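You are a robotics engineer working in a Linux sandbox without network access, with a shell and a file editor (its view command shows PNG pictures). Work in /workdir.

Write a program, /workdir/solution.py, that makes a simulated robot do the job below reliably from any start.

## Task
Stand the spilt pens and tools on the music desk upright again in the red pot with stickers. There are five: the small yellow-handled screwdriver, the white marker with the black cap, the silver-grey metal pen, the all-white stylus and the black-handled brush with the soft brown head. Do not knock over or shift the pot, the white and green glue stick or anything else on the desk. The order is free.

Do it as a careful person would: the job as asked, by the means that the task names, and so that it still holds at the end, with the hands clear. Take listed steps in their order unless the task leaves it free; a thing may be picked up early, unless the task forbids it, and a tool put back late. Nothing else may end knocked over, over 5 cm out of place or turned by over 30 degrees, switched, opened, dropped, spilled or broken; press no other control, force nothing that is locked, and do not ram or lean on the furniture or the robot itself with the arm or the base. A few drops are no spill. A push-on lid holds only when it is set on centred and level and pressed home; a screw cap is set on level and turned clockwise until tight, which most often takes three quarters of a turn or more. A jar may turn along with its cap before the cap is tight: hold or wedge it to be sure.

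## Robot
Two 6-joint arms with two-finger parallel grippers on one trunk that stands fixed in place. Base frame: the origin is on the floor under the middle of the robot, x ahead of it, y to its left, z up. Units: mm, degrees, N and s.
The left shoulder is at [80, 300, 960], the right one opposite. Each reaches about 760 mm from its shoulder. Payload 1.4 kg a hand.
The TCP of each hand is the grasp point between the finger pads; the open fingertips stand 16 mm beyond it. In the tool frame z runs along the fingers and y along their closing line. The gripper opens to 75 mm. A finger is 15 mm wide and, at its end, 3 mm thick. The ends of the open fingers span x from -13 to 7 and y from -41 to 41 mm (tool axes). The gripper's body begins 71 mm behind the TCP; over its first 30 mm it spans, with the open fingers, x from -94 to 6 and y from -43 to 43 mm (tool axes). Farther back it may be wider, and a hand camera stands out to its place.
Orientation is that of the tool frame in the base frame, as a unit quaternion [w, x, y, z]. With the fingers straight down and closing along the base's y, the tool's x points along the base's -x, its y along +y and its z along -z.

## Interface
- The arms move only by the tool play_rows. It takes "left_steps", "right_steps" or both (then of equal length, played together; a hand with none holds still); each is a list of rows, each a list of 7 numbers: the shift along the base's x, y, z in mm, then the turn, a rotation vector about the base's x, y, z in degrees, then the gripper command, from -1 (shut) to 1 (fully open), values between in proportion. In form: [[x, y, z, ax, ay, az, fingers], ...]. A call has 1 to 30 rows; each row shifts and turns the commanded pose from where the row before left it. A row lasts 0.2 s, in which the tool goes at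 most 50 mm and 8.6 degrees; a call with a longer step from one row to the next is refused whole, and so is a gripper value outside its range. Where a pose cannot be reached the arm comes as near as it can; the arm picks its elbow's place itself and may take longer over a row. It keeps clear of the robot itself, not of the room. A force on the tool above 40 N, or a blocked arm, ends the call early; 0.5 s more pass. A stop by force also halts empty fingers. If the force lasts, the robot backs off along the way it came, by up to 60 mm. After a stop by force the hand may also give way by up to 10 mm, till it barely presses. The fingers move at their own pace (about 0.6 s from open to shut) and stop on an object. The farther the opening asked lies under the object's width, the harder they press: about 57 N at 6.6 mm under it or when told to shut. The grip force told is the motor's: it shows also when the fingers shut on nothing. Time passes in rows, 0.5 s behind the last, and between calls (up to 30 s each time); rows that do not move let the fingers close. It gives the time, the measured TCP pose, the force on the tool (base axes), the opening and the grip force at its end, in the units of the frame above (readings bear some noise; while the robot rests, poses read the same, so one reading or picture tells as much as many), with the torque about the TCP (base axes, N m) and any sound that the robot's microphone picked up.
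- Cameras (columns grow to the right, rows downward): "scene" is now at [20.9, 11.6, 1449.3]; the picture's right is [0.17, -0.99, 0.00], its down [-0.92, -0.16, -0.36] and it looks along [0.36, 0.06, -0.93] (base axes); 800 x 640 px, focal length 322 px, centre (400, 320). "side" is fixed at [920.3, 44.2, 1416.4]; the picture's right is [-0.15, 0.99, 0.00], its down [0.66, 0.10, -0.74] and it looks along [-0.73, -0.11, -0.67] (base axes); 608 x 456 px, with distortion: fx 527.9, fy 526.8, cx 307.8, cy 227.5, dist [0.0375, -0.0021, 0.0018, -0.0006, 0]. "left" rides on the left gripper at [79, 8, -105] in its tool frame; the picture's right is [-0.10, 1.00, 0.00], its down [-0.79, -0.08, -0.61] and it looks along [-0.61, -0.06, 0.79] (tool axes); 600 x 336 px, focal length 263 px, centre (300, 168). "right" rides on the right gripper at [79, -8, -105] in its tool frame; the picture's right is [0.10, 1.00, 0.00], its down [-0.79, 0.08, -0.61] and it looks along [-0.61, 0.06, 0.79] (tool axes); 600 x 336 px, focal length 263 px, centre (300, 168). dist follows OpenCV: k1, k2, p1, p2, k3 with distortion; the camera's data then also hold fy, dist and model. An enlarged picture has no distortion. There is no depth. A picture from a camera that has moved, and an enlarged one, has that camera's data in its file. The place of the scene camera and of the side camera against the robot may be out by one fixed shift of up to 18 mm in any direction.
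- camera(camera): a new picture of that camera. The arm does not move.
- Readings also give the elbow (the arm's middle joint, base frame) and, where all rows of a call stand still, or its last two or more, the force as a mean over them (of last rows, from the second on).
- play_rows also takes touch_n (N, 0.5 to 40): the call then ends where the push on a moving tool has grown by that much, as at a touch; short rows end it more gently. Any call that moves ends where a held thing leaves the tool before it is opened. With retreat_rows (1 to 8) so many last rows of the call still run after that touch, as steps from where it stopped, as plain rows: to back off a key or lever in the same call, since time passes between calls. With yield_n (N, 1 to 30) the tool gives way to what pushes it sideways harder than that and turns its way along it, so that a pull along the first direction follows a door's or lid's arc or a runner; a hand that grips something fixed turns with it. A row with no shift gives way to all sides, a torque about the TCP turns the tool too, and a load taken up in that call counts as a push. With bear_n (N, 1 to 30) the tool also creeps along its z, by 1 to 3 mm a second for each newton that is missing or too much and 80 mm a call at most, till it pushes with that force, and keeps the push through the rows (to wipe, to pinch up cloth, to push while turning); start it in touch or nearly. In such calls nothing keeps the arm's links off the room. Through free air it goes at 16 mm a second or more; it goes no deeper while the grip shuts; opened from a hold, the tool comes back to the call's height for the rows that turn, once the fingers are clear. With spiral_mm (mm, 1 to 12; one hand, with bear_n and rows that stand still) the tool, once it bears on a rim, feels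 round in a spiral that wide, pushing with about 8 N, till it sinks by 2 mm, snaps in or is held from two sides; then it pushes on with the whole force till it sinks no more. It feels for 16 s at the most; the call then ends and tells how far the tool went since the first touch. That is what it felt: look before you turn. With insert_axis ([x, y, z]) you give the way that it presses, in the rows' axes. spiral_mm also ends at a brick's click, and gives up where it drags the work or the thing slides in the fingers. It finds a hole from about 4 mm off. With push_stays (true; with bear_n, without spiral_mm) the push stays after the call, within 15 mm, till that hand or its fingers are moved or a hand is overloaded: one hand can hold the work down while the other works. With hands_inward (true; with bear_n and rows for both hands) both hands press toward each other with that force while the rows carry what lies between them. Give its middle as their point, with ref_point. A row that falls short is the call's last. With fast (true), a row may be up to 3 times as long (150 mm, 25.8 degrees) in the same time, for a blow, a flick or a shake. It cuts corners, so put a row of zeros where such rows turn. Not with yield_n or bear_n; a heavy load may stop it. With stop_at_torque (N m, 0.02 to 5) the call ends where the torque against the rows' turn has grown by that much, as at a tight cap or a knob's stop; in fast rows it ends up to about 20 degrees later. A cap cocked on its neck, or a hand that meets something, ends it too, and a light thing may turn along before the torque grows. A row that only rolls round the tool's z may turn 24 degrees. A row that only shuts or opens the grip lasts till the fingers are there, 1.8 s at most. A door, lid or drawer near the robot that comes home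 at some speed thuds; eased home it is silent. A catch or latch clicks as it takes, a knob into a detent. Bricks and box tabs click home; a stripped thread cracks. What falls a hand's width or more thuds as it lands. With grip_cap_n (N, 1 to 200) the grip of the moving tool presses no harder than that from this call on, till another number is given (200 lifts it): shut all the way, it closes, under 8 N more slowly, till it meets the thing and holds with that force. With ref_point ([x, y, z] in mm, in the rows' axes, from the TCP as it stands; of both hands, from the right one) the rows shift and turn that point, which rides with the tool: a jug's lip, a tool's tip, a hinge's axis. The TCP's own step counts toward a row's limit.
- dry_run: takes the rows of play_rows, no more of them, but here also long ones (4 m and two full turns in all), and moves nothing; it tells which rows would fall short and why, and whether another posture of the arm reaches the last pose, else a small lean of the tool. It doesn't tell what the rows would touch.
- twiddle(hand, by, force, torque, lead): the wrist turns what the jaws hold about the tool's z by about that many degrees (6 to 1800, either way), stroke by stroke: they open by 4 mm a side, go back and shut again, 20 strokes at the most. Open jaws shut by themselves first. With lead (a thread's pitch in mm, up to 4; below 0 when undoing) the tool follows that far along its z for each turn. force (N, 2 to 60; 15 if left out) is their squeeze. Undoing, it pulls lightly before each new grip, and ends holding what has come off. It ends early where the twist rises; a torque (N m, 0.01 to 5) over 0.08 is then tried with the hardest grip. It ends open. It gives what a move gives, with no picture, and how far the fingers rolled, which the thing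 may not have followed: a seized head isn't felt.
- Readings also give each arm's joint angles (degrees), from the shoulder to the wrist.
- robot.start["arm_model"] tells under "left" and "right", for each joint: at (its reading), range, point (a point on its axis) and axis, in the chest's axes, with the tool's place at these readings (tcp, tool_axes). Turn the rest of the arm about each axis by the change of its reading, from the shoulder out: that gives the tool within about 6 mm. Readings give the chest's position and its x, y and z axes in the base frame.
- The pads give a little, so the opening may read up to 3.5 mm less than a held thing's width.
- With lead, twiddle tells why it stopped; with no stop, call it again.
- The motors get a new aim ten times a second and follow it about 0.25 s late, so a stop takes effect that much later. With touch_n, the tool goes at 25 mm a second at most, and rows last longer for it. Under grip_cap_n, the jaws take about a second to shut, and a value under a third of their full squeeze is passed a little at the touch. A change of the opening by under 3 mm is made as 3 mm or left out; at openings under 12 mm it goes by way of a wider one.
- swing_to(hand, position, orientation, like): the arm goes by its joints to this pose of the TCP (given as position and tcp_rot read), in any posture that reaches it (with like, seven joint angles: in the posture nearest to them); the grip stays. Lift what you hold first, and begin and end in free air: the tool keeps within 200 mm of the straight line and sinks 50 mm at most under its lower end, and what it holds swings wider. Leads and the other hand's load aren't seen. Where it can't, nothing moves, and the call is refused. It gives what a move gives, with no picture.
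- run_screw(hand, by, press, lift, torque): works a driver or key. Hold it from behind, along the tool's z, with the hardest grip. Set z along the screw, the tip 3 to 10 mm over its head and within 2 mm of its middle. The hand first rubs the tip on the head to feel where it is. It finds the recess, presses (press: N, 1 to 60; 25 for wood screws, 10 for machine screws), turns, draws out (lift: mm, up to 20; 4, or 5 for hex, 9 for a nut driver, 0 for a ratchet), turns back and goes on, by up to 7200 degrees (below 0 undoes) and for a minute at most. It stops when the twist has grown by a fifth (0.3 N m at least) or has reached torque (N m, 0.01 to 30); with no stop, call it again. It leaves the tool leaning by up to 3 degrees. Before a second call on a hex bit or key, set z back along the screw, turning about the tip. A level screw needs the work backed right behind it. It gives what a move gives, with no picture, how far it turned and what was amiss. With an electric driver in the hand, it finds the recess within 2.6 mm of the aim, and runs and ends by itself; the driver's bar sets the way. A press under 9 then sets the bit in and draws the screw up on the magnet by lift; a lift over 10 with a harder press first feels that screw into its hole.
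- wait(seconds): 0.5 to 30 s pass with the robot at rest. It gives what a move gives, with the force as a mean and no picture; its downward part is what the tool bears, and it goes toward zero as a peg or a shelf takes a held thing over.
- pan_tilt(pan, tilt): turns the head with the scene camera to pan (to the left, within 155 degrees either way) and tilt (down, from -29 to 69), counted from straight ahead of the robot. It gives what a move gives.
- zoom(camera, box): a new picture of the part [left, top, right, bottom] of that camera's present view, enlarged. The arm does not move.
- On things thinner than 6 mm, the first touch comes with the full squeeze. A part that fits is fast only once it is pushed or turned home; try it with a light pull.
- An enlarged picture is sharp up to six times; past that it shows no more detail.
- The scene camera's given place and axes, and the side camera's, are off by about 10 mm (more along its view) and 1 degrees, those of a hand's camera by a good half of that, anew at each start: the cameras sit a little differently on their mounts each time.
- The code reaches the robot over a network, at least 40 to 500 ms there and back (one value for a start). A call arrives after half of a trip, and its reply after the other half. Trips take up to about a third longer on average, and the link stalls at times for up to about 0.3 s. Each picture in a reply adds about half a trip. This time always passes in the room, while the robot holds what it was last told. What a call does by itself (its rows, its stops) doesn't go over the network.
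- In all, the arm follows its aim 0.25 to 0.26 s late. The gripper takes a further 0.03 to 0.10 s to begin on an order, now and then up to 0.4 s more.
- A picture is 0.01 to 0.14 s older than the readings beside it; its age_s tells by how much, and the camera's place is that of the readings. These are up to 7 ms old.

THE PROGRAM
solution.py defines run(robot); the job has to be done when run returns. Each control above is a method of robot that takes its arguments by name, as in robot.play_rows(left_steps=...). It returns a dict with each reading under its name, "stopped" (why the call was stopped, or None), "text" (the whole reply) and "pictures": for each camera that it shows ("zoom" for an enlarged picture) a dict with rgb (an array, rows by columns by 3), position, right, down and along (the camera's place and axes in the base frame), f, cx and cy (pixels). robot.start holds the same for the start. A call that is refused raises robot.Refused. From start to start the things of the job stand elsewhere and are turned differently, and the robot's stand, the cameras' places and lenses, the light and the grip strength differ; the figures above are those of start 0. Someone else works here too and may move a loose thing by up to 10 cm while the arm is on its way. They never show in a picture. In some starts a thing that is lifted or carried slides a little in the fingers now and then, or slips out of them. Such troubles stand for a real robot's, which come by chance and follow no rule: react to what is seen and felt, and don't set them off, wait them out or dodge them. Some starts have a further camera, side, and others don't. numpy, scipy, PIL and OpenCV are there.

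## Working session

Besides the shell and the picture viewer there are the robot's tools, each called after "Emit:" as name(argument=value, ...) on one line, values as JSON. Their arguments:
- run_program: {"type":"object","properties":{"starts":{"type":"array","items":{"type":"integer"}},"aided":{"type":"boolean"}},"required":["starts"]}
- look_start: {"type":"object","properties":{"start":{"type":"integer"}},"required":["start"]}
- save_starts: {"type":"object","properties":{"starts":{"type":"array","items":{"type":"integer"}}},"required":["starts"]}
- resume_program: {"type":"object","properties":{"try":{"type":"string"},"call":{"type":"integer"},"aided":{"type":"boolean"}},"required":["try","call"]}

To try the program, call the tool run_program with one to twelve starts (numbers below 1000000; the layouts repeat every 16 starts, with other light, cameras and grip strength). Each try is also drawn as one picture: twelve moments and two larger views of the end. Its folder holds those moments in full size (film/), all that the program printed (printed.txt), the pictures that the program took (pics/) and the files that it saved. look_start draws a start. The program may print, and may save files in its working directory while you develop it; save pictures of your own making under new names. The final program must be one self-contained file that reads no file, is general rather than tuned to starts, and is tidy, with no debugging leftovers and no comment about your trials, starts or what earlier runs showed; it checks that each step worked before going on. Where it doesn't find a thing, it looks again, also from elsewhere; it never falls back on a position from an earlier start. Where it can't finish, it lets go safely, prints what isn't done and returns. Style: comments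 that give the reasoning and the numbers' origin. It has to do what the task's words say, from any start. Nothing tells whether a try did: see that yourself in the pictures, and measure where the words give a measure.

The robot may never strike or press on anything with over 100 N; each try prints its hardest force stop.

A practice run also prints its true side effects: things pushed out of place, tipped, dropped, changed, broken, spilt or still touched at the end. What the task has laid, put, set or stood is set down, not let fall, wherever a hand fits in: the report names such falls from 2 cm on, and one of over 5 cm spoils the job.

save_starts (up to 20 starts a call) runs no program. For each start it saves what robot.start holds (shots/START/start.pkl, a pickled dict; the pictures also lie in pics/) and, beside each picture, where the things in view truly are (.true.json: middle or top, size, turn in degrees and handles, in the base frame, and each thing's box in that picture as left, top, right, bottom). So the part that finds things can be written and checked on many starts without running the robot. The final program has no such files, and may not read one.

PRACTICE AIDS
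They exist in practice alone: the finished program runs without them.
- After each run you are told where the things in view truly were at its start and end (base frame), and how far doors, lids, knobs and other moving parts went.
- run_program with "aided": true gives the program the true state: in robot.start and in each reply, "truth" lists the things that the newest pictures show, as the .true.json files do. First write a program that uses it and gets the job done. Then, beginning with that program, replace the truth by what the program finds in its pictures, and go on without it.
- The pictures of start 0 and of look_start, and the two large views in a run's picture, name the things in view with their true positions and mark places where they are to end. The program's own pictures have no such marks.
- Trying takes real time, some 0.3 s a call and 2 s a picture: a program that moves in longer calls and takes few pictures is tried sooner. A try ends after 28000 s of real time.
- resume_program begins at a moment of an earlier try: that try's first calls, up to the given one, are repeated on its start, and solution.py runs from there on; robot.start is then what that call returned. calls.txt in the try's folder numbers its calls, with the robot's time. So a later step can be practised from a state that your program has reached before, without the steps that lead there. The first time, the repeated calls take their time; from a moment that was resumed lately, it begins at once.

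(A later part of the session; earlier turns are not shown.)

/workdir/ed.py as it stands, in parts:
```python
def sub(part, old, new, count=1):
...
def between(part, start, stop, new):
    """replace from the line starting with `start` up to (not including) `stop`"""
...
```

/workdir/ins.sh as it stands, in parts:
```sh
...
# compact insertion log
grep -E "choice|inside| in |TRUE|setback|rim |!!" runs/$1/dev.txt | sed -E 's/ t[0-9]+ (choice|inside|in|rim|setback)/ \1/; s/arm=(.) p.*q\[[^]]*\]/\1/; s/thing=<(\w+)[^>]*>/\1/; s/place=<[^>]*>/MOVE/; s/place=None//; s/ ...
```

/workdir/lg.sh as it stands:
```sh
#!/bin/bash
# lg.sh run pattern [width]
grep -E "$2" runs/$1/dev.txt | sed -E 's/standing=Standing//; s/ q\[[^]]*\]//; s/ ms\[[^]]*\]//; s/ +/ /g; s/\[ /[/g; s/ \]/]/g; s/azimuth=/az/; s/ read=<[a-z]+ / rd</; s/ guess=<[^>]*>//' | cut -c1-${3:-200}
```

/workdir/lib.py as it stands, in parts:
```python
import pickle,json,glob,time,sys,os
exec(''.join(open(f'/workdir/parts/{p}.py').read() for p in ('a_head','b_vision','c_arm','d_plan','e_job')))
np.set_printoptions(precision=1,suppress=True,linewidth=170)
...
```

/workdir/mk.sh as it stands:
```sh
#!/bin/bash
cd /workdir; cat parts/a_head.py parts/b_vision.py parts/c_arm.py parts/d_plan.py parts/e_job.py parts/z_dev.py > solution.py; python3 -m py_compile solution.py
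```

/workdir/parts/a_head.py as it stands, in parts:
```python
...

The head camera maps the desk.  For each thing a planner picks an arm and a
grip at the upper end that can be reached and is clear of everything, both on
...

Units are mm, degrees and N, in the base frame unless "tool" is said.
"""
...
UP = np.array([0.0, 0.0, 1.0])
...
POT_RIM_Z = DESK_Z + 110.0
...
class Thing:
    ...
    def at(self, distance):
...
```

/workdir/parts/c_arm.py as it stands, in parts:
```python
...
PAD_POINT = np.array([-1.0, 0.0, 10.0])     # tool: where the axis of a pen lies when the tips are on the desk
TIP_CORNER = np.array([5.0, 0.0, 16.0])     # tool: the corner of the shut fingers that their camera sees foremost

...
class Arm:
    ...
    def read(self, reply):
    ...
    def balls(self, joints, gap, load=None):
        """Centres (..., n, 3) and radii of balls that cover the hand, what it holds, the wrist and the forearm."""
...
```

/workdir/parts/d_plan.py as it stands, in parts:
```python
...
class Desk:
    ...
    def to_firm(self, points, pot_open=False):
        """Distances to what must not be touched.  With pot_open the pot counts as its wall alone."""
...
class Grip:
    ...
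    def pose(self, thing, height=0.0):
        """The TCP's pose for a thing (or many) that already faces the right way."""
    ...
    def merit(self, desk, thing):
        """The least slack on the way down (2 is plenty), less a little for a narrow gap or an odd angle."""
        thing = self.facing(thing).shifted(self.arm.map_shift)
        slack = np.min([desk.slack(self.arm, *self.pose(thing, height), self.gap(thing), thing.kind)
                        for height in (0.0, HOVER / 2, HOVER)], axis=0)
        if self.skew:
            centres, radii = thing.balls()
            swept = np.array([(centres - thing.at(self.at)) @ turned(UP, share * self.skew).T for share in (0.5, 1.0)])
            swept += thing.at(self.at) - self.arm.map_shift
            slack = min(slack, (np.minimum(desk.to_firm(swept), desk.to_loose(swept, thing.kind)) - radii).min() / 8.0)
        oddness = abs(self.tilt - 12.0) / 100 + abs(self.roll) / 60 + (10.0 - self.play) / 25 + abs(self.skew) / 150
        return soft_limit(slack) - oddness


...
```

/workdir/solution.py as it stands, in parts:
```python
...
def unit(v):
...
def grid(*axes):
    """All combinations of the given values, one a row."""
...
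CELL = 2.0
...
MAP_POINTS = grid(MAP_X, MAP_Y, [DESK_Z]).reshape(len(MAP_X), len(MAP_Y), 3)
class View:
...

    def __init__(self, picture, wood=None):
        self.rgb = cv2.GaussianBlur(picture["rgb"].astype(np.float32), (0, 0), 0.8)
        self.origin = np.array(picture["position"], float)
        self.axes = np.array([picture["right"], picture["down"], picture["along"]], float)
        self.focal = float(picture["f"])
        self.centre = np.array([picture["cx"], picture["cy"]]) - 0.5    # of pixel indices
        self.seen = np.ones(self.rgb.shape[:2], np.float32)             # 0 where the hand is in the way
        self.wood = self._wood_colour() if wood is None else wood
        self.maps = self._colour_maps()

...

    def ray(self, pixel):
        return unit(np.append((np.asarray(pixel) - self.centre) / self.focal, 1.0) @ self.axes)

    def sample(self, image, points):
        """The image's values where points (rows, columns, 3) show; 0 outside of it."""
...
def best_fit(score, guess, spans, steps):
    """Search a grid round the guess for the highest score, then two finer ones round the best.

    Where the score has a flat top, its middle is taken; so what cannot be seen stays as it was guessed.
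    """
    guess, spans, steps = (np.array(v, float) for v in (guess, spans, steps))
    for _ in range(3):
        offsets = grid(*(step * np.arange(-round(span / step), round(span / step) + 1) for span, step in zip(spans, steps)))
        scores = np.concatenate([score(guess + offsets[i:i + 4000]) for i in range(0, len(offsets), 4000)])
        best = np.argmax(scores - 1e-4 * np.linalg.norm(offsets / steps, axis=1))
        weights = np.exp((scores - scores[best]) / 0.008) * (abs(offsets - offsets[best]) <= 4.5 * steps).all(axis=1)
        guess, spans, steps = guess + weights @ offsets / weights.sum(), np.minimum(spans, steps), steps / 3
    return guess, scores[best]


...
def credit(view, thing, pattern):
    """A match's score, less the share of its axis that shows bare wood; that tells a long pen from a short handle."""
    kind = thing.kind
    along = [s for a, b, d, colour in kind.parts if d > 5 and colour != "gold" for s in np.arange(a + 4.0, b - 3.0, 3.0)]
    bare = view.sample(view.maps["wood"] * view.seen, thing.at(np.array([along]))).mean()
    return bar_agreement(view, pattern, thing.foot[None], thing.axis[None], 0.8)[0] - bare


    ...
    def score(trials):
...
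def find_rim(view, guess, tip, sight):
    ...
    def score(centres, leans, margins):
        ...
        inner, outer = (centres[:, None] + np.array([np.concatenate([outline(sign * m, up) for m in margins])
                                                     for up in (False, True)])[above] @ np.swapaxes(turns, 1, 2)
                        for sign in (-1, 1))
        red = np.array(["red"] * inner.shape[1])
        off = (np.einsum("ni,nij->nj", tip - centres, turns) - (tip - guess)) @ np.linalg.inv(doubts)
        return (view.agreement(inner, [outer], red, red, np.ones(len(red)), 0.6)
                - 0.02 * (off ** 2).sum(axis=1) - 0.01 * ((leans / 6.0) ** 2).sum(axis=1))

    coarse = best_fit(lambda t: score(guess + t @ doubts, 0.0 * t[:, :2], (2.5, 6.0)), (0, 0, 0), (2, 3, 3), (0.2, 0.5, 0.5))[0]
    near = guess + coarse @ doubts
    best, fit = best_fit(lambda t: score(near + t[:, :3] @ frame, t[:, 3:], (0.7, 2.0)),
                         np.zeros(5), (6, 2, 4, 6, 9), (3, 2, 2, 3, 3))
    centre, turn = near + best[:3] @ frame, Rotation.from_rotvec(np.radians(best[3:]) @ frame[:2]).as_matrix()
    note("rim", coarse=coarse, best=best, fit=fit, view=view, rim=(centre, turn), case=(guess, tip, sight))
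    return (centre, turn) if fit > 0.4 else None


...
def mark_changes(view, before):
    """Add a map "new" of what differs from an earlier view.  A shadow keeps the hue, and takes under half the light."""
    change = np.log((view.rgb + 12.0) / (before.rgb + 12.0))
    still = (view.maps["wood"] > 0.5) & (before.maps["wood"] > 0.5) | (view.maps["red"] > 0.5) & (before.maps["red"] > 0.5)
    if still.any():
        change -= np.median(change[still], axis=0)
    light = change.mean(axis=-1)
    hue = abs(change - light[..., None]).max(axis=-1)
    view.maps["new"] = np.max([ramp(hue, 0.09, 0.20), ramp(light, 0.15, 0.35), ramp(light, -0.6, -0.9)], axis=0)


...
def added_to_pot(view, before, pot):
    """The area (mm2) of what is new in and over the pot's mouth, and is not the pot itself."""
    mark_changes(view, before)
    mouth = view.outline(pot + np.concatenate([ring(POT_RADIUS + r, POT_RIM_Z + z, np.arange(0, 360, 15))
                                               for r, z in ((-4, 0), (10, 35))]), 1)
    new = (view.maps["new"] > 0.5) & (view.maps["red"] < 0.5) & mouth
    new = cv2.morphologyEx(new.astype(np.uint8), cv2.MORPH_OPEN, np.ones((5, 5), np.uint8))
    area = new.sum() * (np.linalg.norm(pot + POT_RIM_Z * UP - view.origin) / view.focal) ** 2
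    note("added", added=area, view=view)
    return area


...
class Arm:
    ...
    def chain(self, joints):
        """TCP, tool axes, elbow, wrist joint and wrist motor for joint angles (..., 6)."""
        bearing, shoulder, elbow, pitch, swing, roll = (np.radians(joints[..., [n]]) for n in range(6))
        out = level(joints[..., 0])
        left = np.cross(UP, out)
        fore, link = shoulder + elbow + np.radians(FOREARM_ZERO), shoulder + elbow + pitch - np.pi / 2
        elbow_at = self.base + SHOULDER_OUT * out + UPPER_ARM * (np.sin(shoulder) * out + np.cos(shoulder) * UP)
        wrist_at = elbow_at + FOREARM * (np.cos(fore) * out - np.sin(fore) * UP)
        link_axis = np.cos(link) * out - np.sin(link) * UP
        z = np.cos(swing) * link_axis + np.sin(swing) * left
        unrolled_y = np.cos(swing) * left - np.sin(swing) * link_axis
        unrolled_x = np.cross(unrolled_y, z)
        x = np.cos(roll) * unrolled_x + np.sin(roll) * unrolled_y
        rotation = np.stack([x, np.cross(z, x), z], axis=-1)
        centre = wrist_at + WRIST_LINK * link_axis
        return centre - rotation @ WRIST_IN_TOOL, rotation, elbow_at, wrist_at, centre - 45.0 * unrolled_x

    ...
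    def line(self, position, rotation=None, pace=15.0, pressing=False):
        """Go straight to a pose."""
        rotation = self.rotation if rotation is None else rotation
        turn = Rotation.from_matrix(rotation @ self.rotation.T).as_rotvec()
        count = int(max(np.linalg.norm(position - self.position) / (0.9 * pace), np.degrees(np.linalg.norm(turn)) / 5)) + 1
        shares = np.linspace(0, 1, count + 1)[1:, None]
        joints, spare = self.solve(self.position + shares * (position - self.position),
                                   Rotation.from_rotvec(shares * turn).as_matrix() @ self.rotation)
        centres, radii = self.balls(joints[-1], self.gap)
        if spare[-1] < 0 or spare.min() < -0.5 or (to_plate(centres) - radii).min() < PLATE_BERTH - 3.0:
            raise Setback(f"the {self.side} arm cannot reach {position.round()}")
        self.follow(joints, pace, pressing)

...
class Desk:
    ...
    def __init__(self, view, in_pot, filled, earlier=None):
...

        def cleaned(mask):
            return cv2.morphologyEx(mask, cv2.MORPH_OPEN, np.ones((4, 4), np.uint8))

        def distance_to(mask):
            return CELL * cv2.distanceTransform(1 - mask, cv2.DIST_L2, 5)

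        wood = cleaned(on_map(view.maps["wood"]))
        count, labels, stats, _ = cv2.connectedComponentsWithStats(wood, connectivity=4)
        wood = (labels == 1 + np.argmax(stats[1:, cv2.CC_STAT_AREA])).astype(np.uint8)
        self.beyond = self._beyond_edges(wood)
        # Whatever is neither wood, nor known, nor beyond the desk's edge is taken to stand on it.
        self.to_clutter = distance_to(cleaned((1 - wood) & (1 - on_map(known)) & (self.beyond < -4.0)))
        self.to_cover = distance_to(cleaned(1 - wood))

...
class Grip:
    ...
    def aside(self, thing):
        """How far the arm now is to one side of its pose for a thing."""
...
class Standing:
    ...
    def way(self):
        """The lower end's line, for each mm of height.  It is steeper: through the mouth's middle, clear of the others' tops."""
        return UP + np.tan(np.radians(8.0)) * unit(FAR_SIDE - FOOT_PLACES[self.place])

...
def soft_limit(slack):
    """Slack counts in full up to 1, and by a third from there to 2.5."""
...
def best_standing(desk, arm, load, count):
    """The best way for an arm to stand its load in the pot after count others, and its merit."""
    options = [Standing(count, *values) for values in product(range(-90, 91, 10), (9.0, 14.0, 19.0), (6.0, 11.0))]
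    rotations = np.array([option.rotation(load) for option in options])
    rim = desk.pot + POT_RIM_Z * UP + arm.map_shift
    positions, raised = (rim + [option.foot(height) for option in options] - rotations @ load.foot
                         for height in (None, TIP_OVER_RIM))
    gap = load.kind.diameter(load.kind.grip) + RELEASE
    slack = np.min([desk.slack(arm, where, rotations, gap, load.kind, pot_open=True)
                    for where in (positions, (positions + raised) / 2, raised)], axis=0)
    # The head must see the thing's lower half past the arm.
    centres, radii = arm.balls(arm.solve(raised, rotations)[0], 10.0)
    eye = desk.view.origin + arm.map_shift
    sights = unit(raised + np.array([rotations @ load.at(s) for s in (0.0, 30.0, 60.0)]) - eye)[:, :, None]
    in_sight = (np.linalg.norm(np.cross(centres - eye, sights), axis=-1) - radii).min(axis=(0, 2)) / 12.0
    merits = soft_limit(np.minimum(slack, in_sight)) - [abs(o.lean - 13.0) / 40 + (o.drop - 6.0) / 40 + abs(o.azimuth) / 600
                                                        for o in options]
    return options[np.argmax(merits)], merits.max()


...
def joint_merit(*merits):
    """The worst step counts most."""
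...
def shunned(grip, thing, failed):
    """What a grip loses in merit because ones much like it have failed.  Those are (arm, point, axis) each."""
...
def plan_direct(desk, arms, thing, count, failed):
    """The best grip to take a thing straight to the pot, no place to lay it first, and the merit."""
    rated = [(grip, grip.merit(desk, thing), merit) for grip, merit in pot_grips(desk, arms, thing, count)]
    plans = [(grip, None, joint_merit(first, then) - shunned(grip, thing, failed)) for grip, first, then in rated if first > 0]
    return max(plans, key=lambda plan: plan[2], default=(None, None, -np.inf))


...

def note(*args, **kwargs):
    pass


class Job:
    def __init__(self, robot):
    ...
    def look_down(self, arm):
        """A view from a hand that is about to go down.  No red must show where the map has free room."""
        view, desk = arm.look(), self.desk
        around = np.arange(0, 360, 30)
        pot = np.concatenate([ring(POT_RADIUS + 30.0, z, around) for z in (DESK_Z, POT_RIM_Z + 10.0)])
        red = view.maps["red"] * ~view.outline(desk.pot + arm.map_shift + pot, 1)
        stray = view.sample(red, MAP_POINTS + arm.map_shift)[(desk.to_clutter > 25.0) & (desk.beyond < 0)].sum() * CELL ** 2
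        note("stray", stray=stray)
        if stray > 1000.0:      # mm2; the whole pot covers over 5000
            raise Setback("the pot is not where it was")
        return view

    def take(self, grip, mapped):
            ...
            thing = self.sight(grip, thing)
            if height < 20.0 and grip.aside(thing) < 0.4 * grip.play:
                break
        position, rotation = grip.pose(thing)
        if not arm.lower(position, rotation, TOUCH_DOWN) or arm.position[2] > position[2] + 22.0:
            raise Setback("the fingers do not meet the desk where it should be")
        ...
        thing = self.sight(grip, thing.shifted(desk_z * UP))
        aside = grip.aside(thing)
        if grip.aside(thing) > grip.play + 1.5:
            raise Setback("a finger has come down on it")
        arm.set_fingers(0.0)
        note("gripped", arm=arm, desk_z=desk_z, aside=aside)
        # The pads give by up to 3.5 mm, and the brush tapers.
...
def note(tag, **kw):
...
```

```bash
cd /workdir && for s in 83 99 131; do echo == $s; ./lg.sh 025_start$s "choice|setback|TRUE POT" 170 | cut -c1-170; done; grep -A3 setback runs/025_start99/dev.txt | cut -c1-200;  ./lg.sh 025_start35 "TRUE POT|survey" 100 | head -5
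```

```text
== 83
 TRUE POT 381,-112
#16 t40 choice thing=<screw foot[144.7 -141.5 756.] b-0.0 z0.00> grip=<l f1 at12 a10 r0 p9> place=<screw foot[326. 6. 756.] b-135.0 z0.00> merit=0.70
#23 t62 setback trouble=it is no longer under the fingers arm=l p[295.4 -140.7 795.] gap47.0
#30 t74 choice thing=<marke foot[166. 60.9 756.] b-0.6 z0.00> grip=<l f0 at123 a10 r0 p6> place=None merit=0.98
#75 t141 choice thing=<metal foot[138. 35.9 755.] b-0.4 z0.00> grip=<r f0 at127 a10 r0 p10> place=None merit=1.33
 TRUE POT 383,-111; marke 11,8 t29 f753; pen 12,0 t18 f798
 TRUE POT 382,-112; pen 5,-18 t19 f758
#130 t219 choice thing=<stylu foot[276.4 -18.2 754.5] b179.8 z0.00> grip=<r f1 at119 a10 r8 p10> place=None merit=0.92
#174 t285 choice thing=<screw foot[144.7 -141.6 756.] b0.0 z0.00> grip=<r f0 at70 a10 r0 p9> place=<screw foot[223.2 -102.8 756.] b75.0 z0.00> merit=0.31
 TRUE POT 384,-111; pen 16,-16 t26 f753
#199 t333 choice thing=<screw foot[227.1 -92. 756.] b70.5 z0.00> grip=<r f0 at116 a10 r0 p10> place=None merit=1.12
 TRUE POT 385,-111; screw -5,3 t15 f760; marke 7,2 t32 f753
#244 t397 choice thing=<brush foot[541.5 43.2 762.] b-169.6 z0.00> grip=<l f1 at55 a-25 r0 p10> place=<brush foot[381.2 121.2 762.] b-135.0 z0.00> merit=0.70
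#273 t443 choice thing=<brush foot[367.8 103. 762.] b-134.7 z0.00> grip=<l f0 at112 a20 r0 p10> place=None merit=0.95
== 99
 TRUE POT 381,-112
#16 t45 choice thing=<screw foot[202.1 -140.3 756.] b-0.5 z0.00> grip=<l f1 at12 a10 r0 p9> place=<screw foot[446. 86. 756.] b-135.0 z0.00> merit=0.72
#20 t67 setback trouble=it is not where it was arm=l p[311.5 -123.9 831.2] gap46.2
#27 t80 choice thing=<screw foot[218.7 -101.2 756.] b37.7 z0.00> grip=<r f0 at94 a10 r0 p10> place=<screw foot[307.5 -116.3 756.] b60.0 z0.00> merit=0.88
#55 t136 choice thing=<screw foot[298. -110.2 756.] b55.9 z0.00> grip=<r f0 at116 a10 r0 p10> place=None merit=1.11
#99 t207 choice thing=<stylu foot[333.9 -6.4 754.5] b-176.8 z0.00> grip=<r f1 at119 a10 r8 p10> place=None merit=1.16
#143 t282 choice thing=<marke foot[222. 57.3 756.] b-0.1 z0.00> grip=<r f0 at123 a10 r0 p6> place=None merit=0.94
#186 t355 choice thing=<metal foot[194.9 35. 755.] b-0.8 z0.00> grip=<r f0 at127 a10 r0 p10> place=None merit=1.31
#231 t433 choice thing=<brush foot[597.6 41.4 762.] b-170.1 z0.00> grip=<l f1 at55 a-25 r0 p10> place=<brush foot[454.9 83.2 762.] b-150.0 z0.00> merit=0.68
#256 t482 choice thing=<brush foot[451.6 76.9 762.] b-150.2 z0.00> grip=<l f0 at112 a20 r0 p10> place=None merit=0.97
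== 131
 TRUE POT 381,-112
#16 t43 choice thing=<screw foot[202. -148.8 756.] b-1.1 z0.00> grip=<l f1 at24 a10 r0 p9> place=<screw foot[234. -146. 756.] b45.0 z0.00> merit=0.84
#23 t64 setback trouble=it is no longer under the fingers arm=l p[286. -146.5 795.3] gap46.4
#29 t74 choice thing=<marke foot[223.1 51.8 756.] b-1.2 z0.00> grip=<l f0 at123 a10 r0 p6> place=None merit=0.94
#74 t138 choice thing=<metal foot[196.4 27.1 755.] b-0.8 z0.00> grip=<r f0 at127 a10 r0 p10> place=None merit=1.33
#119 t203 choice thing=<stylu foot[200.7 -25.7 754.5] b-0.9 z0.00> grip=<r f0 at119 a10 r8 p10> place=None merit=0.94
#163 t263 choice thing=<screw foot[233.8 -196.5 756.] b6.6 z0.00> grip=<l f1 at24 a20 r0 p10> place=<screw foot[263.2 -142.8 756.] b75.0 z0.00> merit=0.56
#189 t310 choice thing=<screw foot[259.6 -138.4 756.] b75.2 z0.00> grip=<r f0 at116 a20 r0 p10> place=None merit=1.19
#235 t370 choice thing=<brush foot[602.6 32.8 762.] b-170.1 z0.00> grip=<l f0 at82 a10 r0 p9> place=<brush foot[434.9 63.3 762.] b-150.0 z0.00> merit=0.69
#261 t416 choice thing=<brush foot[431.9 68.7 762.] b-150.7 z0.00> grip=<l f0 at112 a20 r0 p10> place=None merit=0.93
#20 t67 setback  trouble=it is not where it was arm=l p[ 311.5 -123.9  831.2] gap46.2 ms[-6. 15.] q[-68.  59.  54.  69.  10.  88.]
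#26 t80 glue  best=[571.3 -33.1] fit=0.92
#26 t80 lying  c=[mar[292.  57.]1.00, scr[270. -61.]0.97, sty[266. -10.]0.89, sty[266. -10.]0.89, bru[512.  26.]0.89, met[270.  33.]0.77, met[270.  33.]0.77, sty[296.  58.]0.68, sty[296.  58.]0.68]
#26 t80 survey d007 desk=pot[ 401.3 -113.7] glue[571.3 -33.1   0. ] marke[292.  57.]b0(1.00) screw[270. -61.]b38(0.97) stylu[266. -10.]b3(0.89) brush[512.  26.]b-170(0.91) metal[270.  33.]b-180(0.77)
 TRUE POT 381,-112
#3 t1 survey d001 desk=pot[366.1 -122.7] glue[533.2 -45.8 0.] marke[263. 44.]b-0(0.98) stylu[235. -3
 TRUE POT 474,-82
#9 t22 survey d003 desk=pot[456.9 -94.2] glue[532.9 -47.4 0.] marke[263. 44.]b-0(0.98) stylu[235. -3
#15 t40 survey d005 desk=pot[456.7 -94.1] glue[532.9 -47.4 0.] marke[263. 44.]b-0(0.98) stylu[235. -
```

```bash
cd /workdir && for s in 83 131; do grep -E "^#(19|2[0-3]) .*(hover|sight)" runs/025_start$s/dev.txt | sed -E 's/ +/ /g' | cut -c1-250; done; sed -n 20,26p runs/025_start99/calls.txt; python3 - <<'EOF'
import cv2,numpy as np,glob
f=[glob.glob(f'/workdir/runs/025_start{s}/d00{n}_*')[0] for s in (83,131) for n in (6,7)]
im=[cv2.resize(cv2.imread(x),(600,336)) for x in f]
cv2.imwrite('/workdir/v.png',np.vstack([np.hstack(im[:2]),np.hstack(im[2:])]))
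EOF
```

```text
#20 t59 hover d006 arm=l p[ 309.6 -130. 835.5] gap47.0 ms[48. 15.] q[-68. 58. 53. 68. 10. 87.] thing=<screw foot[ 308.1 -142.7 756. ] b177.9 z0.00> guess=<screw foot[ 322.7 -126.6 756. ] b180.0 z-0.00> score=0.59
#23 t62 sight d007 arm=l p[ 295.4 -140.7 795. ] gap47.0 ms[33.4 -0.6] q[-70. 63. 53. 65. 10. 86.] thing=<screw foot[ 308.1 -142.7 756. ] b177.9 z0.00> guess=<screw foot[ 308.1 -142.7 756. ] b177.9 z0.00> score=0.00
#20 t62 hover d006 arm=l p[ 300.8 -137.1 835.9] gap46.4 ms[-9. 15.] q[-69. 59. 51. 70. 10. 86.] thing=<screw foot[ 310.6 -146.7 756. ] b-179.3 z0.00> guess=<screw foot[ 323. -136.2 756. ] b178.9 z-0.00> score=0.62
#23 t64 sight d007 arm=l p[ 286. -146.5 795.3] gap46.4 ms[-21.4 3.8] q[-71. 65. 50. 67. 10. 83.] thing=<screw foot[ 310.6 -146.7 756. ] b-179.3 z0.00> guess=<screw foot[ 310.6 -146.7 756. ] b-179.3 z0.00> score=0.00
20 67.2 s camera
21 68.8 s wait
22 70.1 s play_rows
23 71.2 s play_rows
24 73.6 s play_rows
25 80.3 s play_rows
26 80.6 s zoom
```

View /workdir/v.png

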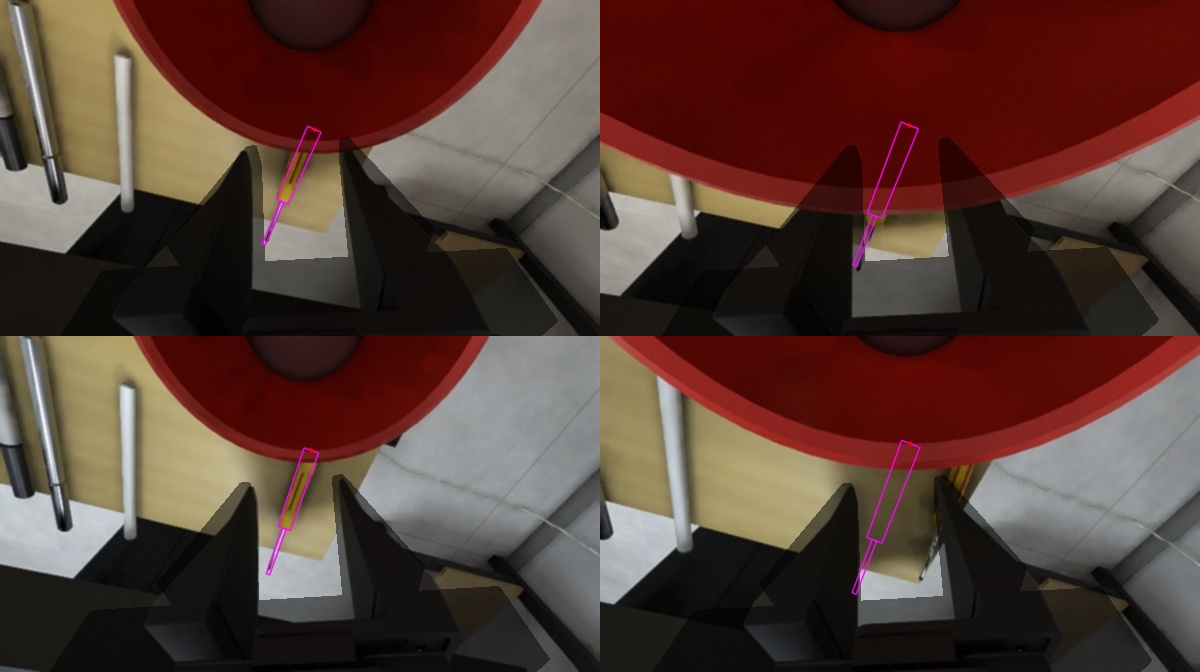

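```bash
cd /workdir && cat > e5.py <<'EOF'
exec(open('ed.py').read())
sub('d_plan','''        if self.skew:
            centres, radii = thing.balls()
''','''        # The hand's camera must see the spot past the pot.
        position, rotation = self.pose(thing, 16.0)
        sight = np.linspace(position + rotation @ CAMERA_IN_TOOL, thing.at(self.at), 9)[1:-1] - self.arm.map_shift
        slack = np.minimum(slack, desk.to_firm(sight).min(axis=0) / 8.0 + 0.2)
        if self.skew:
            centres, radii = thing.balls()
''')
sub('c_arm','''TIP_CORNER = ''','''CAMERA_IN_TOOL = np.array([79.0, 0.0, -105.0])
TIP_CORNER = ''')
EOF
python3 e5.py && ./mk.sh && python3 t30.py 023_start67 023_start83 023_start99 023_start115 020_start51 018_start35 025_start131
```

```text
start67 E r f0 at70 t10 r0 s-45 m0.43 first0.35 lay1.28 | E l f1 at24 t10 r8 s0 m0.71 first0.79 lay0.81 | F r f0 at70 t10 r0 s-45 m0.50 first0.35 lay1.44 | F l f1 at12 t20 r0 s0 m0.56 first0.53 lay1.30
start83 E r f1 at12 t10 r0 s-25 m0.39 first0.47 lay1.23 | E l f1 at12 t10 r0 s0 m0.47 first0.56 lay0.73 | F r f1 at12 t10 r0 s-25 m0.43 first0.36 lay1.35 | F l f0 at70 t0 r0 s-45 m0.26 first0.13 lay1.26
start99 E r f1 at12 t10 r0 s-25 m0.42 first0.51 lay1.18 | E l f1 at24 t10 r8 s0 m0.66 first0.73 lay0.90 | F r f1 at24 t0 r0 s-25 m0.39 first0.29 lay1.24 | F l f1 at12 t20 r8 s0 m0.57 first0.57 lay1.07
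start115 E r f1 at12 t10 r0 s-25 m0.69 first0.85 lay0.87 | E l f1 at24 t10 r0 s0 m0.71 first0.85 lay1.18 | F r f1 at24 t0 r0 s-25 m0.46 first0.38 lay1.26 | F l f1 at12 t20 r0 s0 m0.61 first0.59 lay1.30
start51 E r f1 at12 t10 r0 s-25 m0.62 first0.74 lay0.81 | E l f1 at12 t10 r0 s25 m0.65 first0.75 lay1.16 | F r f0 at70 t10 r0 s-45 m0.58 first0.44 lay1.44 | F l f1 at12 t20 r0 s25 m0.61 first0.59 lay1.20
start35 E r f1 at12 t0 r0 s-25 m0.23 first0.28 lay1.17 | E l f1 at12 t10 r8 s0 m0.56 first0.66 lay0.68 | F r f1 at24 t-10 r0 s-25 m0.24 first0.13 lay1.24 | F r f1 at12 t10 r0 s-25 m-1.89 first0.11 lay1.25
start131 E r f1 at12 t0 r0 s-25 m0.26 first0.32 lay1.20 | E l f1 at24 t10 r0 s0 m0.69 first0.75 lay1.30 | F r f1 at12 t10 r0 s-25 m0.39 first0.30 lay1.35 | F l f1 at12 t20 r0 s0 m0.53 first0.49 lay1.30
```

```bash
cd /workdir && cat > e6.py <<'EOF'
exec(open('ed.py').read())
sub('e_job','''        aside = grip.aside(thing)
''','')
sub('e_job',''', aside=aside)''',''', aside=grip.aside(thing))''')
sub('b_vision','''    area = new.sum() * (np.linalg.norm(pot + POT_RIM_Z * UP - view.origin) / view.focal) ** 2
    note("added", added=area, view=view)
    return area
''','''    pixel = np.linalg.norm(pot + POT_RIM_Z * UP - view.origin) / view.focal
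    note("added", added=new.sum() * pixel ** 2, view=view)
    return new.sum() * pixel ** 2
''')
between('a_head','The head camera maps the desk.','Units are mm','''The head camera maps the desk, and each hand's camera tells how far that map is
out for its arm.  For each thing a planner picks an arm and a grip at the upper
end that can be reached and is clear of everything, both on the desk and over
the pot; a thing that has no such grip is first laid down where it has one.  The
hand's camera steers the fingers onto the thing, the head camera steers its lower
end over the pot, the hand's camera measures the rim, and the fingers open just
over the pot's floor.  The desk is mapped anew after each step, so that whatever
has slipped or been moved is found again.

''')
EOF
python3 e6.py; sed -n 1,16p parts/a_head.py; cat > final.py <<'EOF'
import re,ast
src=''.join(open(f'/workdir/parts/{p}.py').read() for p in ('a_head','b_vision','c_arm','d_plan','e_job'))
src=src.replace('def note(*args, **kwargs):\n    pass\n\n\n','')
src='\n'.join(l for l in src.split('\n') if not re.match(r'\s*note\(.*\)$',l))
assert 'note' not in src
src=src.rstrip('\n')+'\n'
tree=ast.parse(src)
open('/workdir/solution.py','w').write(src)
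names=[n.id for n in ast.walk(tree) if isinstance(n,ast.Name) and isinstance(n.ctx,ast.Load)]+[n.attr for n in ast.walk(tree) if isinstance(n,ast.Attribute) and isinstance(n.ctx,ast.Load)]
for n in ast.walk(tree):
    if isinstance(n,(ast.FunctionDef,ast.ClassDef)) and n.name not in names and n.name not in('run','__init__'): print('unused def',n.name)
    if isinstance(n,ast.FunctionDef):
        loads={m.id for m in ast.walk(n) if isinstance(m,ast.Name) and isinstance(m.ctx,ast.Load)}
        for m in ast.walk(n):
            if isinstance(m,ast.Name) and isinstance(m.ctx,ast.Store) and m.id not in loads and m.id!='_': print('unused',n.name,m.id,m.lineno)
        for a in n.args.args:
            if a.arg not in loads and a.arg!='self': print('unused arg',n.name,a.arg)
for n in tree.body:
    if isinstance(n,ast.Assign):
        for m in ast.walk(n):
            if isinstance(m,ast.Name) and isinstance(m.ctx,ast.Store) and m.id not in names: print('unused const',m.id)
print('lines',src.count('\n'),'long',[(i+1,len(l)) for i,l in enumerate(src.split('\n')) if len(l)>120])
EOF
python3 final.py
```

```text
"""Stand five spilt pens and tools upright in the red pot.

The head camera maps the desk, and each hand's camera tells how far that map is
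out for its arm.  For each thing a planner picks an arm and a grip at the upper
end that can be reached and is clear of everything, both on the desk and over
the pot; a thing that has no such grip is first laid down where it has one.  The
hand's camera steers the fingers onto the thing, the head camera steers its lower
end over the pot, the hand's camera measures the rim, and the fingers open just
over the pot's floor.  The desk is mapped anew after each step, so that whatever
has slipped or been moved is found again.

Units are mm, degrees and N, in the base frame unless "tool" is said.
"""
from copy import copy
from dataclasses import dataclass, replace
from itertools import product
unused def ray
unused chain bearing 629
unused __init__ count 832
lines 1560 long [(241, 124), (301, 121), (449, 128), (508, 123), (723, 123), (983, 129), (1019, 124), (1058, 127), (1311, 124)]
```

```bash
cd /workdir && cat > e7.py <<'EOF'
exec(open('ed.py').read())
sub('b_vision','''    def ray(self, pixel):
        return unit(np.append((np.asarray(pixel) - self.centre) / self.focal, 1.0) @ self.axes)

''','')
sub('c_arm','''        bearing, shoulder, elbow, pitch, swing, roll = (np.radians(joints[..., [n]]) for n in range(6))''','''        shoulder, elbow, pitch, swing, roll = (np.radians(joints[..., [n]]) for n in range(1, 6))''')
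sub('d_plan','''        count, labels, stats, _ = cv2''','''        _, labels, stats, _ = cv2''')
sub('b_vision','''        offsets = grid(*(step * np.arange(-round(span / step), round(span / step) + 1) for span, step in zip(spans, steps)))
''','''        offsets = steps * grid(*(np.arange(-n, n + 1) for n in np.round(spans / steps)))
''')
sub('b_vision','''    along = [s for a, b, d, colour in kind.parts if d > 5 and colour != "gold" for s in np.arange(a + 4.0, b - 3.0, 3.0)]
''','''    along = [s for a, b, diameter, colour in thing.kind.parts if diameter > 5 and colour != "gold"
             for s in np.arange(a + 4.0, b - 3.0, 3.0)]
''')
sub('b_vision','''    kind = thing.kind
    along = [s for''','''    along = [s for''')
sub('b_vision','''    coarse = best_fit(lambda t: score(guess + t @ doubts, 0.0 * t[:, :2], (2.5, 6.0)), (0, 0, 0), (2, 3, 3), (0.2, 0.5, 0.5))[0]
''','''    coarse = best_fit(lambda t: score(guess + t @ doubts, 0.0 * t[:, :2], (2.5, 6.0)),
                      np.zeros(3), (2, 3, 3), (0.2, 0.5, 0.5))[0]
''')
sub('b_vision','''    still = (view.maps["wood"] > 0.5) & (before.maps["wood"] > 0.5) | (view.maps["red"] > 0.5) & (before.maps["red"] > 0.5)
''','''    still = np.any([(view.maps[colour] > 0.5) & (before.maps[colour] > 0.5) for colour in ("wood", "red")], axis=0)
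''')
sub('c_arm','''        count = int(max(np.linalg.norm(position - self.position) / (0.9 * pace), np.degrees(np.linalg.norm(turn)) / 5)) + 1
        shares = np.linspace(0, 1, count + 1)[1:, None]
''','''        rows = max(np.linalg.norm(position - self.position) / (0.9 * pace), np.degrees(np.linalg.norm(turn)) / 5)
        shares = np.linspace(0, 1, int(rows) + 2)[1:, None]
''')
sub('d_plan','''        """The lower end's line, for each mm of height.  It is steeper: through the mouth's middle, clear of the others' tops."""
''','''        """The lower end's line, for each mm of height: through the mouth's middle, clear of the others' tops."""
''')
sub('d_plan','''    merits = soft_limit(np.minimum(slack, in_sight)) - [abs(o.lean - 13.0) / 40 + (o.drop - 6.0) / 40 + abs(o.azimuth) / 600
                                                        for o in options]
''','''    oddness = [abs(o.lean - 13.0) / 40 + (o.drop - 6.0) / 40 + abs(o.azimuth) / 600 for o in options]
    merits = soft_limit(np.minimum(slack, in_sight)) - oddness
''')
sub('d_plan','''    plans = [(grip, None, joint_merit(first, then) - shunned(grip, thing, failed)) for grip, first, then in rated if first > 0]
''','''    plans = [(grip, None, joint_merit(first, then) - shunned(grip, thing, failed))
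             for grip, first, then in rated if first > 0]
''')
sub('e_job','''        stray = view.sample(red, MAP_POINTS + arm.map_shift)[(desk.to_clutter > 25.0) & (desk.beyond < 0)].sum() * CELL ** 2
''','''        free = (desk.to_clutter > 25.0) & (desk.beyond < 0)
        stray = view.sample(red, MAP_POINTS + arm.map_shift)[free].sum() * CELL ** 2
''')
EOF
python3 e7.py && python3 final.py && grep -n -i -E "trial|start [0-9]|layout|earlier run|debug|tried" solution.py | cut -c1-150; python3 t23.py 025_start131 2>&1 | tail -4 | cut -c1-200
```

```text
lines 1560 long []
285:    def placed(trials):
286:        axes = level(guess.bearing + trials[:, 2])
287:        centres = guess.at(pivot + trials[:, 0]) + trials[:, 1:2] * np.cross(UP, guess.axis)
309:    # only narrow spots amid the wood need be tried for that point.
388:    def score(trials):
389:        centres = np.pad(trials, ((0, 0), (0, 1)))
462:    def score(trials):
463:        centres = np.pad(trials, ((0, 0), (0, 1)))[:, None] + DESK_Z * UP
493:    def score(trials):
494:        moves = (trials @ [sideways, upward])[:, None]
524:    def placed(thing, closing, trials):
525:        angles = np.radians(trials[:, 2:])
527:        return thing.at(at) + np.pad(trials[:, :2], ((0, 0), (0, 1))) - at * axes, axes
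529:    def score(trials):
530:        fits = [bar_agreement(view, pattern, *placed(thing, closing, trials)) for view, thing, closing in sightings]
531:        return np.mean(fits, axis=0) - (np.hypot(trials[:, 0], trials[:, 1]) / 150) ** 2 - (trials[:, 2] / 80) ** 2
1429:        # Where its end lands on one of the others, it is drawn up and tried at another place.
tart131 188 scr1.00 bru0.93 | scr0.58 bru0.55 met0.54 
tart131 234 bru0.94 | bru0.55 met0.54 met0.39 
tart131 260 bru0.95 | bru0.61 met0.36 met0.31 
tart131 301  | met0.32 bru0.11 bru0.04 
```

```bash
cd /workdir && sed -i 's/\btrials\b/params/g' parts/b_vision.py && python3 final.py && cp solution.py final_v1.py
```

```text
lines 1560 long []
```

Emit:
run_program(starts=[200,201,202,203,204,205,206,207,208,209,210,211])

```text
start 200: the program ran to its end; ended at 486 s after 322 calls; force stops 1, the hardest at 40 N; side effects: none; picture: runs/026_start200/film.png
truly, at the start (base frame, mm): make-up brush middle [432.0, -28.0, 766.0], turned -98.0 degrees; pen pot middle [534.0, -64.0, 805.0], turned 2.0 degrees; small screwdriver middle [295.0, -90.0, 756.0], turned -90.0 degrees; fine marker middle [320.0, 110.0, 756.0], turned -90.0 degrees; steel pen middle [297.0, 85.0, 755.0], turned -90.0 degrees; stylus middle [293.0, 33.0, 754.0], turned -90.0 degrees; mouse main button middle [394.0, 285.0, 776.0], slid to -0.0 (shut 0.0, open 1.0); keypad minus key middle [402.0, 324.0, 777.0], slid to -0.0 (shut 0.0, open 4.0); mouse wheel middle [398.0, 269.0, 776.0], turned to -0.0 degrees (shut 0.0, open 360.0); keypad plus key middle [373.0, 324.0, 777.0], slid to -0.0 (shut 0.0, open 4.0); keypad star key middle [402.0, 343.0, 777.0], slid to -0.0 (shut 0.0, open 4.0); keypad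 nine key middle [383.0, 343.0, 777.0], slid to -0.0 (shut 0.0, open 4.0); mouse menu button middle [402.0, 253.0, 776.0], slid to -0.0 (shut 0.0, open 1.0); keypad six key middle [364.0, 343.0, 777.0], slid to -0.0 (shut 0.0, open 4.0); keypad slash key middle [402.0, 361.0, 777.0], slid to -0.0 (shut 0.0, open 4.0); keypad eight key middle [383.0, 362.0, 777.0], slid to -0.0 (shut 0.0, open 4.0)
truly, at the end (base frame, mm): make-up brush middle [539.0, -77.0, 837.0], turned 17.0 degrees; pen pot middle [535.0, -64.0, 805.0], turned 1.0 degrees; small screwdriver middle [536.0, -62.0, 810.0], turned -142.0 degrees; fine marker middle [554.0, -44.0, 823.0], turned -132.0 degrees; steel pen middle [552.0, -76.0, 823.0], turned -41.0 degrees; stylus middle [540.0, -53.0, 812.0], turned -154.0 degrees; mouse main button middle [394.0, 285.0, 776.0], slid to -0.0 (shut 0.0, open 1.0); keypad minus key middle [402.0, 324.0, 777.0], slid to -0.0 (shut 0.0, open 4.0); mouse wheel middle [398.0, 269.0, 776.0], turned to -0.0 degrees (shut 0.0, open 360.0); keypad plus key middle [373.0, 324.0, 777.0], slid to -0.0 (shut 0.0, open 4.0); keypad star key middle [402.0, 343.0, 777.0], slid to -0.0 (shut 0.0, open 4.0); keypad nine key middle [383.0, 343.0, 777.0], slid to -0.0 (shut 0.0, open 4.0); mouse menu button middle [402.0, 253.0, 776.0], slid to -0.0 (shut 0.0, open 1.0); keypad six key middle [364.0, 343.0, 777.0], slid to -0.0 (shut 0.0, open 4.0); keypad slash key middle [402.0, 361.0, 777.0], slid to -0.0 (shut 0.0, open 4.0); keypad eight key middle [383.0, 362.0, 777.0], slid to -0.0 (shut 0.0, open 4.0)
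truly, parts that move: mouse main button slides from 0 (shut) to 1 (open) mm: -0 at the start, -0 to -0 on the way, -0 at the end; keypad minus key slides from 0 (shut) to 4 (open) mm: -0 at the start, -0 to -0 on the way, -0 at the end; mouse wheel turns from 0 (shut) to 360 (open) degrees: -0 at the start, -0 to -0 on the way, -0 at the end; keypad plus key slides from 0 (shut) to 4 (open) mm: -0 at the start, -0 to -0 on the way, -0 at the end; keypad star key slides from 0 (shut) to 4 (open) mm: -0 at the start, -0 to -0 on the way, -0 at the end; keypad nine key slides from 0 (shut) to 4 (open) mm: -0 at the start, -0 to -0 on the way, -0 at the end; mouse menu button slides from 0 (shut) to 1 (open) mm: -0 at the start, -0 to -0 on the way, -0 at the end; keypad six key slides from 0 (shut) to 4 (open) mm: -0 at the start, -0 to -0 on the way, -0 at the end
marker: the left arm stopped: stopped in row 8 (left hand): the held thing left the tool; the commanded pose is now the measured one
metal pen: the fingers missed it
brush: the left arm stopped: stopped in row 3 (left hand): the force on the tool passed its limit at 40 N (the readings are from after the stop); the commanded pose is now the measured one
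All five stand in the pot.

start 201: the program ran to its end; ended at 538 s after 314 calls; force stops 0; side effects: none; picture: runs/026_start201/film.png
truly, at the start (base frame, mm): make-up brush middle [487.0, 105.0, 766.0], turned 151.0 degrees; pen pot middle [482.0, -48.0, 805.0], turned -75.0 degrees; small screwdriver middle [295.0, -40.0, 756.0], turned -90.0 degrees; fine marker middle [320.0, 160.0, 756.0], turned -90.0 degrees; steel pen middle [297.0, 135.0, 755.0], turned -90.0 degrees; stylus middle [293.0, 83.0, 754.0], turned -90.0 degrees; mouse menu button middle [402.0, 303.0, 776.0], slid to -0.0 (shut 0.0, open 1.0); mouse wheel middle [398.0, 319.0, 776.0], turned to -0.0 degrees (shut 0.0, open 360.0); mouse main button middle [394.0, 335.0, 776.0], slid to -0.0 (shut 0.0, open 1.0); computer mouse middle [367.0, 311.0, 772.0], turned -76.0 degrees; keypad minus key middle [402.0, 374.0, 777.0], slid to -0.0 (shut 0.0, open 4.0); keypad plus key middle [373.0, 374.0, 777.0], slid to -0.0 (shut 0.0, open 4.0); keypad star key middle [402.0, 393.0, 777.0], slid to -0.0 (shut 0.0, open 4.0); keypad nine key middle [383.0, 393.0, 777.0], slid to -0.0 (shut 0.0, open 4.0); keypad enter key middle [335.0, 374.0, 777.0], slid to -0.0 (shut 0.0, open 4.0); keypad six key middle [364.0, 393.0, 777.0], slid to -0.0 (shut 0.0, open 4.0)
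truly, at the end (base frame, mm): make-up brush middle [492.0, -62.0, 840.0], turned 8.0 degrees; pen pot middle [482.0, -48.0, 805.0], turned -75.0 degrees; small screwdriver middle [484.0, -45.0, 810.0], turned -75.0 degrees; fine marker middle [488.0, -29.0, 819.0], turned 160.0 degrees; steel pen middle [485.0, -73.0, 823.0], turned -116.0 degrees; stylus middle [496.0, -32.0, 814.0], turned -130.0 degrees; mouse menu button middle [402.0, 303.0, 776.0], slid to -0.0 (shut 0.0, open 1.0); mouse wheel middle [398.0, 319.0, 776.0], turned to -0.0 degrees (shut 0.0, open 360.0); mouse main button middle [394.0, 335.0, 776.0], slid to -0.0 (shut 0.0, open 1.0); computer mouse middle [367.0, 311.0, 772.0], turned -76.0 degrees; keypad minus key middle [402.0, 374.0, 777.0], slid to -0.0 (shut 0.0, open 4.0); keypad plus key middle [373.0, 374.0, 777.0], slid to -0.0 (shut 0.0, open 4.0); keypad star key middle [402.0, 393.0, 777.0], slid to -0.0 (shut 0.0, open 4.0); keypad nine key middle [383.0, 393.0, 777.0], slid to -0.0 (shut 0.0, open 4.0); keypad enter key middle [335.0, 374.0, 777.0], slid to -0.0 (shut 0.0, open 4.0); keypad six key middle [364.0, 393.0, 777.0], slid to -0.0 (shut 0.0, open 4.0)
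truly, parts that move: mouse menu button slides from 0 (shut) to 1 (open) mm: -0 at the start, -0 to -0 on the way, -0 at the end; mouse wheel turns from 0 (shut) to 360 (open) degrees: -0 at the start, -0 to -0 on the way, -0 at the end; mouse main button slides from 0 (shut) to 1 (open) mm: -0 at the start, -0 to -0 on the way, -0 at the end; keypad minus key slides from 0 (shut) to 4 (open) mm: -0 at the start, -0 to -0 on the way, -0 at the end; keypad plus key slides from 0 (shut) to 4 (open) mm: -0 at the start, -0 to -0 on the way, -0 at the end; keypad star key slides from 0 (shut) to 4 (open) mm: -0 at the start, -0 to -0 on the way, -0 at the end; keypad nine key slides from 0 (shut) to 4 (open) mm: -0 at the start, -0 to -0 on the way, -0 at the end; keypad enter key slides from 0 (shut) to 4 (open) mm: -0 at the start, -0 to -0 on the way, -0 at the end
All five stand in the pot.

start 202: the program ran to its end; ended at 509 s after 308 calls; force stops 0; side effects: none; picture: runs/026_start202/film.png
truly, at the start (base frame, mm): make-up brush middle [477.0, 61.0, 766.0], turned 172.0 degrees; pen pot middle [460.0, -94.0, 805.0], turned -56.0 degrees; small screwdriver middle [295.0, -90.0, 756.0], turned -90.0 degrees; fine marker middle [320.0, 110.0, 756.0], turned -90.0 degrees; steel pen middle [297.0, 85.0, 755.0], turned -90.0 degrees; stylus middle [293.0, 33.0, 754.0], turned -90.0 degrees; mouse main button middle [394.0, 285.0, 776.0], slid to -0.0 (shut 0.0, open 1.0); keypad minus key middle [402.0, 324.0, 777.0], slid to -0.0 (shut 0.0, open 4.0); mouse wheel middle [398.0, 269.0, 776.0], turned to -0.0 degrees (shut 0.0, open 360.0); keypad plus key middle [373.0, 324.0, 777.0], slid to -0.0 (shut 0.0, open 4.0); mouse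 menu button middle [402.0, 253.0, 776.0], slid to -0.0 (shut 0.0, open 1.0); keypad star key middle [402.0, 343.0, 777.0], slid to -0.0 (shut 0.0, open 4.0); keypad nine key middle [383.0, 343.0, 777.0], slid to -0.0 (shut 0.0, open 4.0); keypad six key middle [364.0, 343.0, 777.0], slid to -0.0 (shut 0.0, open 4.0); keypad slash key middle [402.0, 361.0, 777.0], slid to -0.0 (shut 0.0, open 4.0); keypad eight key middle [383.0, 362.0, 777.0], slid to -0.0 (shut 0.0, open 4.0)
truly, at the end (base frame, mm): make-up brush middle [459.0, -95.0, 836.0], turned 3.0 degrees; pen pot middle [460.0, -94.0, 805.0], turned -57.0 degrees; small screwdriver middle [465.0, -90.0, 811.0], turned -89.0 degrees; fine marker middle [470.0, -71.0, 821.0], turned -131.0 degrees; steel pen middle [472.0, -109.0, 821.0], turned -60.0 degrees; stylus middle [465.0, -80.0, 812.0], turned -93.0 degrees; mouse main button middle [394.0, 285.0, 776.0], slid to -0.0 (shut 0.0, open 1.0); keypad minus key middle [402.0, 324.0, 777.0], slid to -0.0 (shut 0.0, open 4.0); mouse wheel middle [398.0, 269.0, 776.0], turned to -0.0 degrees (shut 0.0, open 360.0); keypad plus key middle [373.0, 324.0, 777.0], slid to -0.0 (shut 0.0, open 4.0); mouse menu button middle [402.0, 253.0, 776.0], slid to -0.0 (shut 0.0, open 1.0); keypad star key middle [402.0, 343.0, 777.0], slid to -0.0 (shut 0.0, open 4.0); keypad nine key middle [383.0, 343.0, 777.0], slid to -0.0 (shut 0.0, open 4.0); keypad six key middle [364.0, 343.0, 777.0], slid to -0.0 (shut 0.0, open 4.0); keypad enter key middle [335.0, 324.0, 777.0], slid to -0.0 (shut 0.0, open 4.0); keypad slash key middle [402.0, 361.0, 777.0], slid to -0.0 (shut 0.0, open 4.0)
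truly, parts that move: mouse main button slides from 0 (shut) to 1 (open) mm: -0 at the start, -0 to -0 on the way, -0 at the end; keypad minus key slides from 0 (shut) to 4 (open) mm: -0 at the start, -0 to -0 on the way, -0 at the end; mouse wheel turns from 0 (shut) to 360 (open) degrees: -0 at the start, -0 to -0 on the way, -0 at the end; keypad plus key slides from 0 (shut) to 4 (open) mm: -0 at the start, -0 to -0 on the way, -0 at the end; mouse menu button slides from 0 (shut) to 1 (open) mm: -0 at the start, -0 to -0 on the way, -0 at the end; keypad star key slides from 0 (shut) to 4 (open) mm: -0 at the start, -0 to -0 on the way, -0 at the end; keypad nine key slides from 0 (shut) to 4 (open) mm: -0 at the start, -0 to -0 on the way, -0 at the end; keypad six key slides from 0 (shut) to 4 (open) mm: -0 at the start, -0 to -0 on the way, -0 at the end
All five stand in the pot.

start 203: the program ran to its end; ended at 415 s after 271 calls; force stops 0; side effects: none; picture: runs/026_start203/film.png
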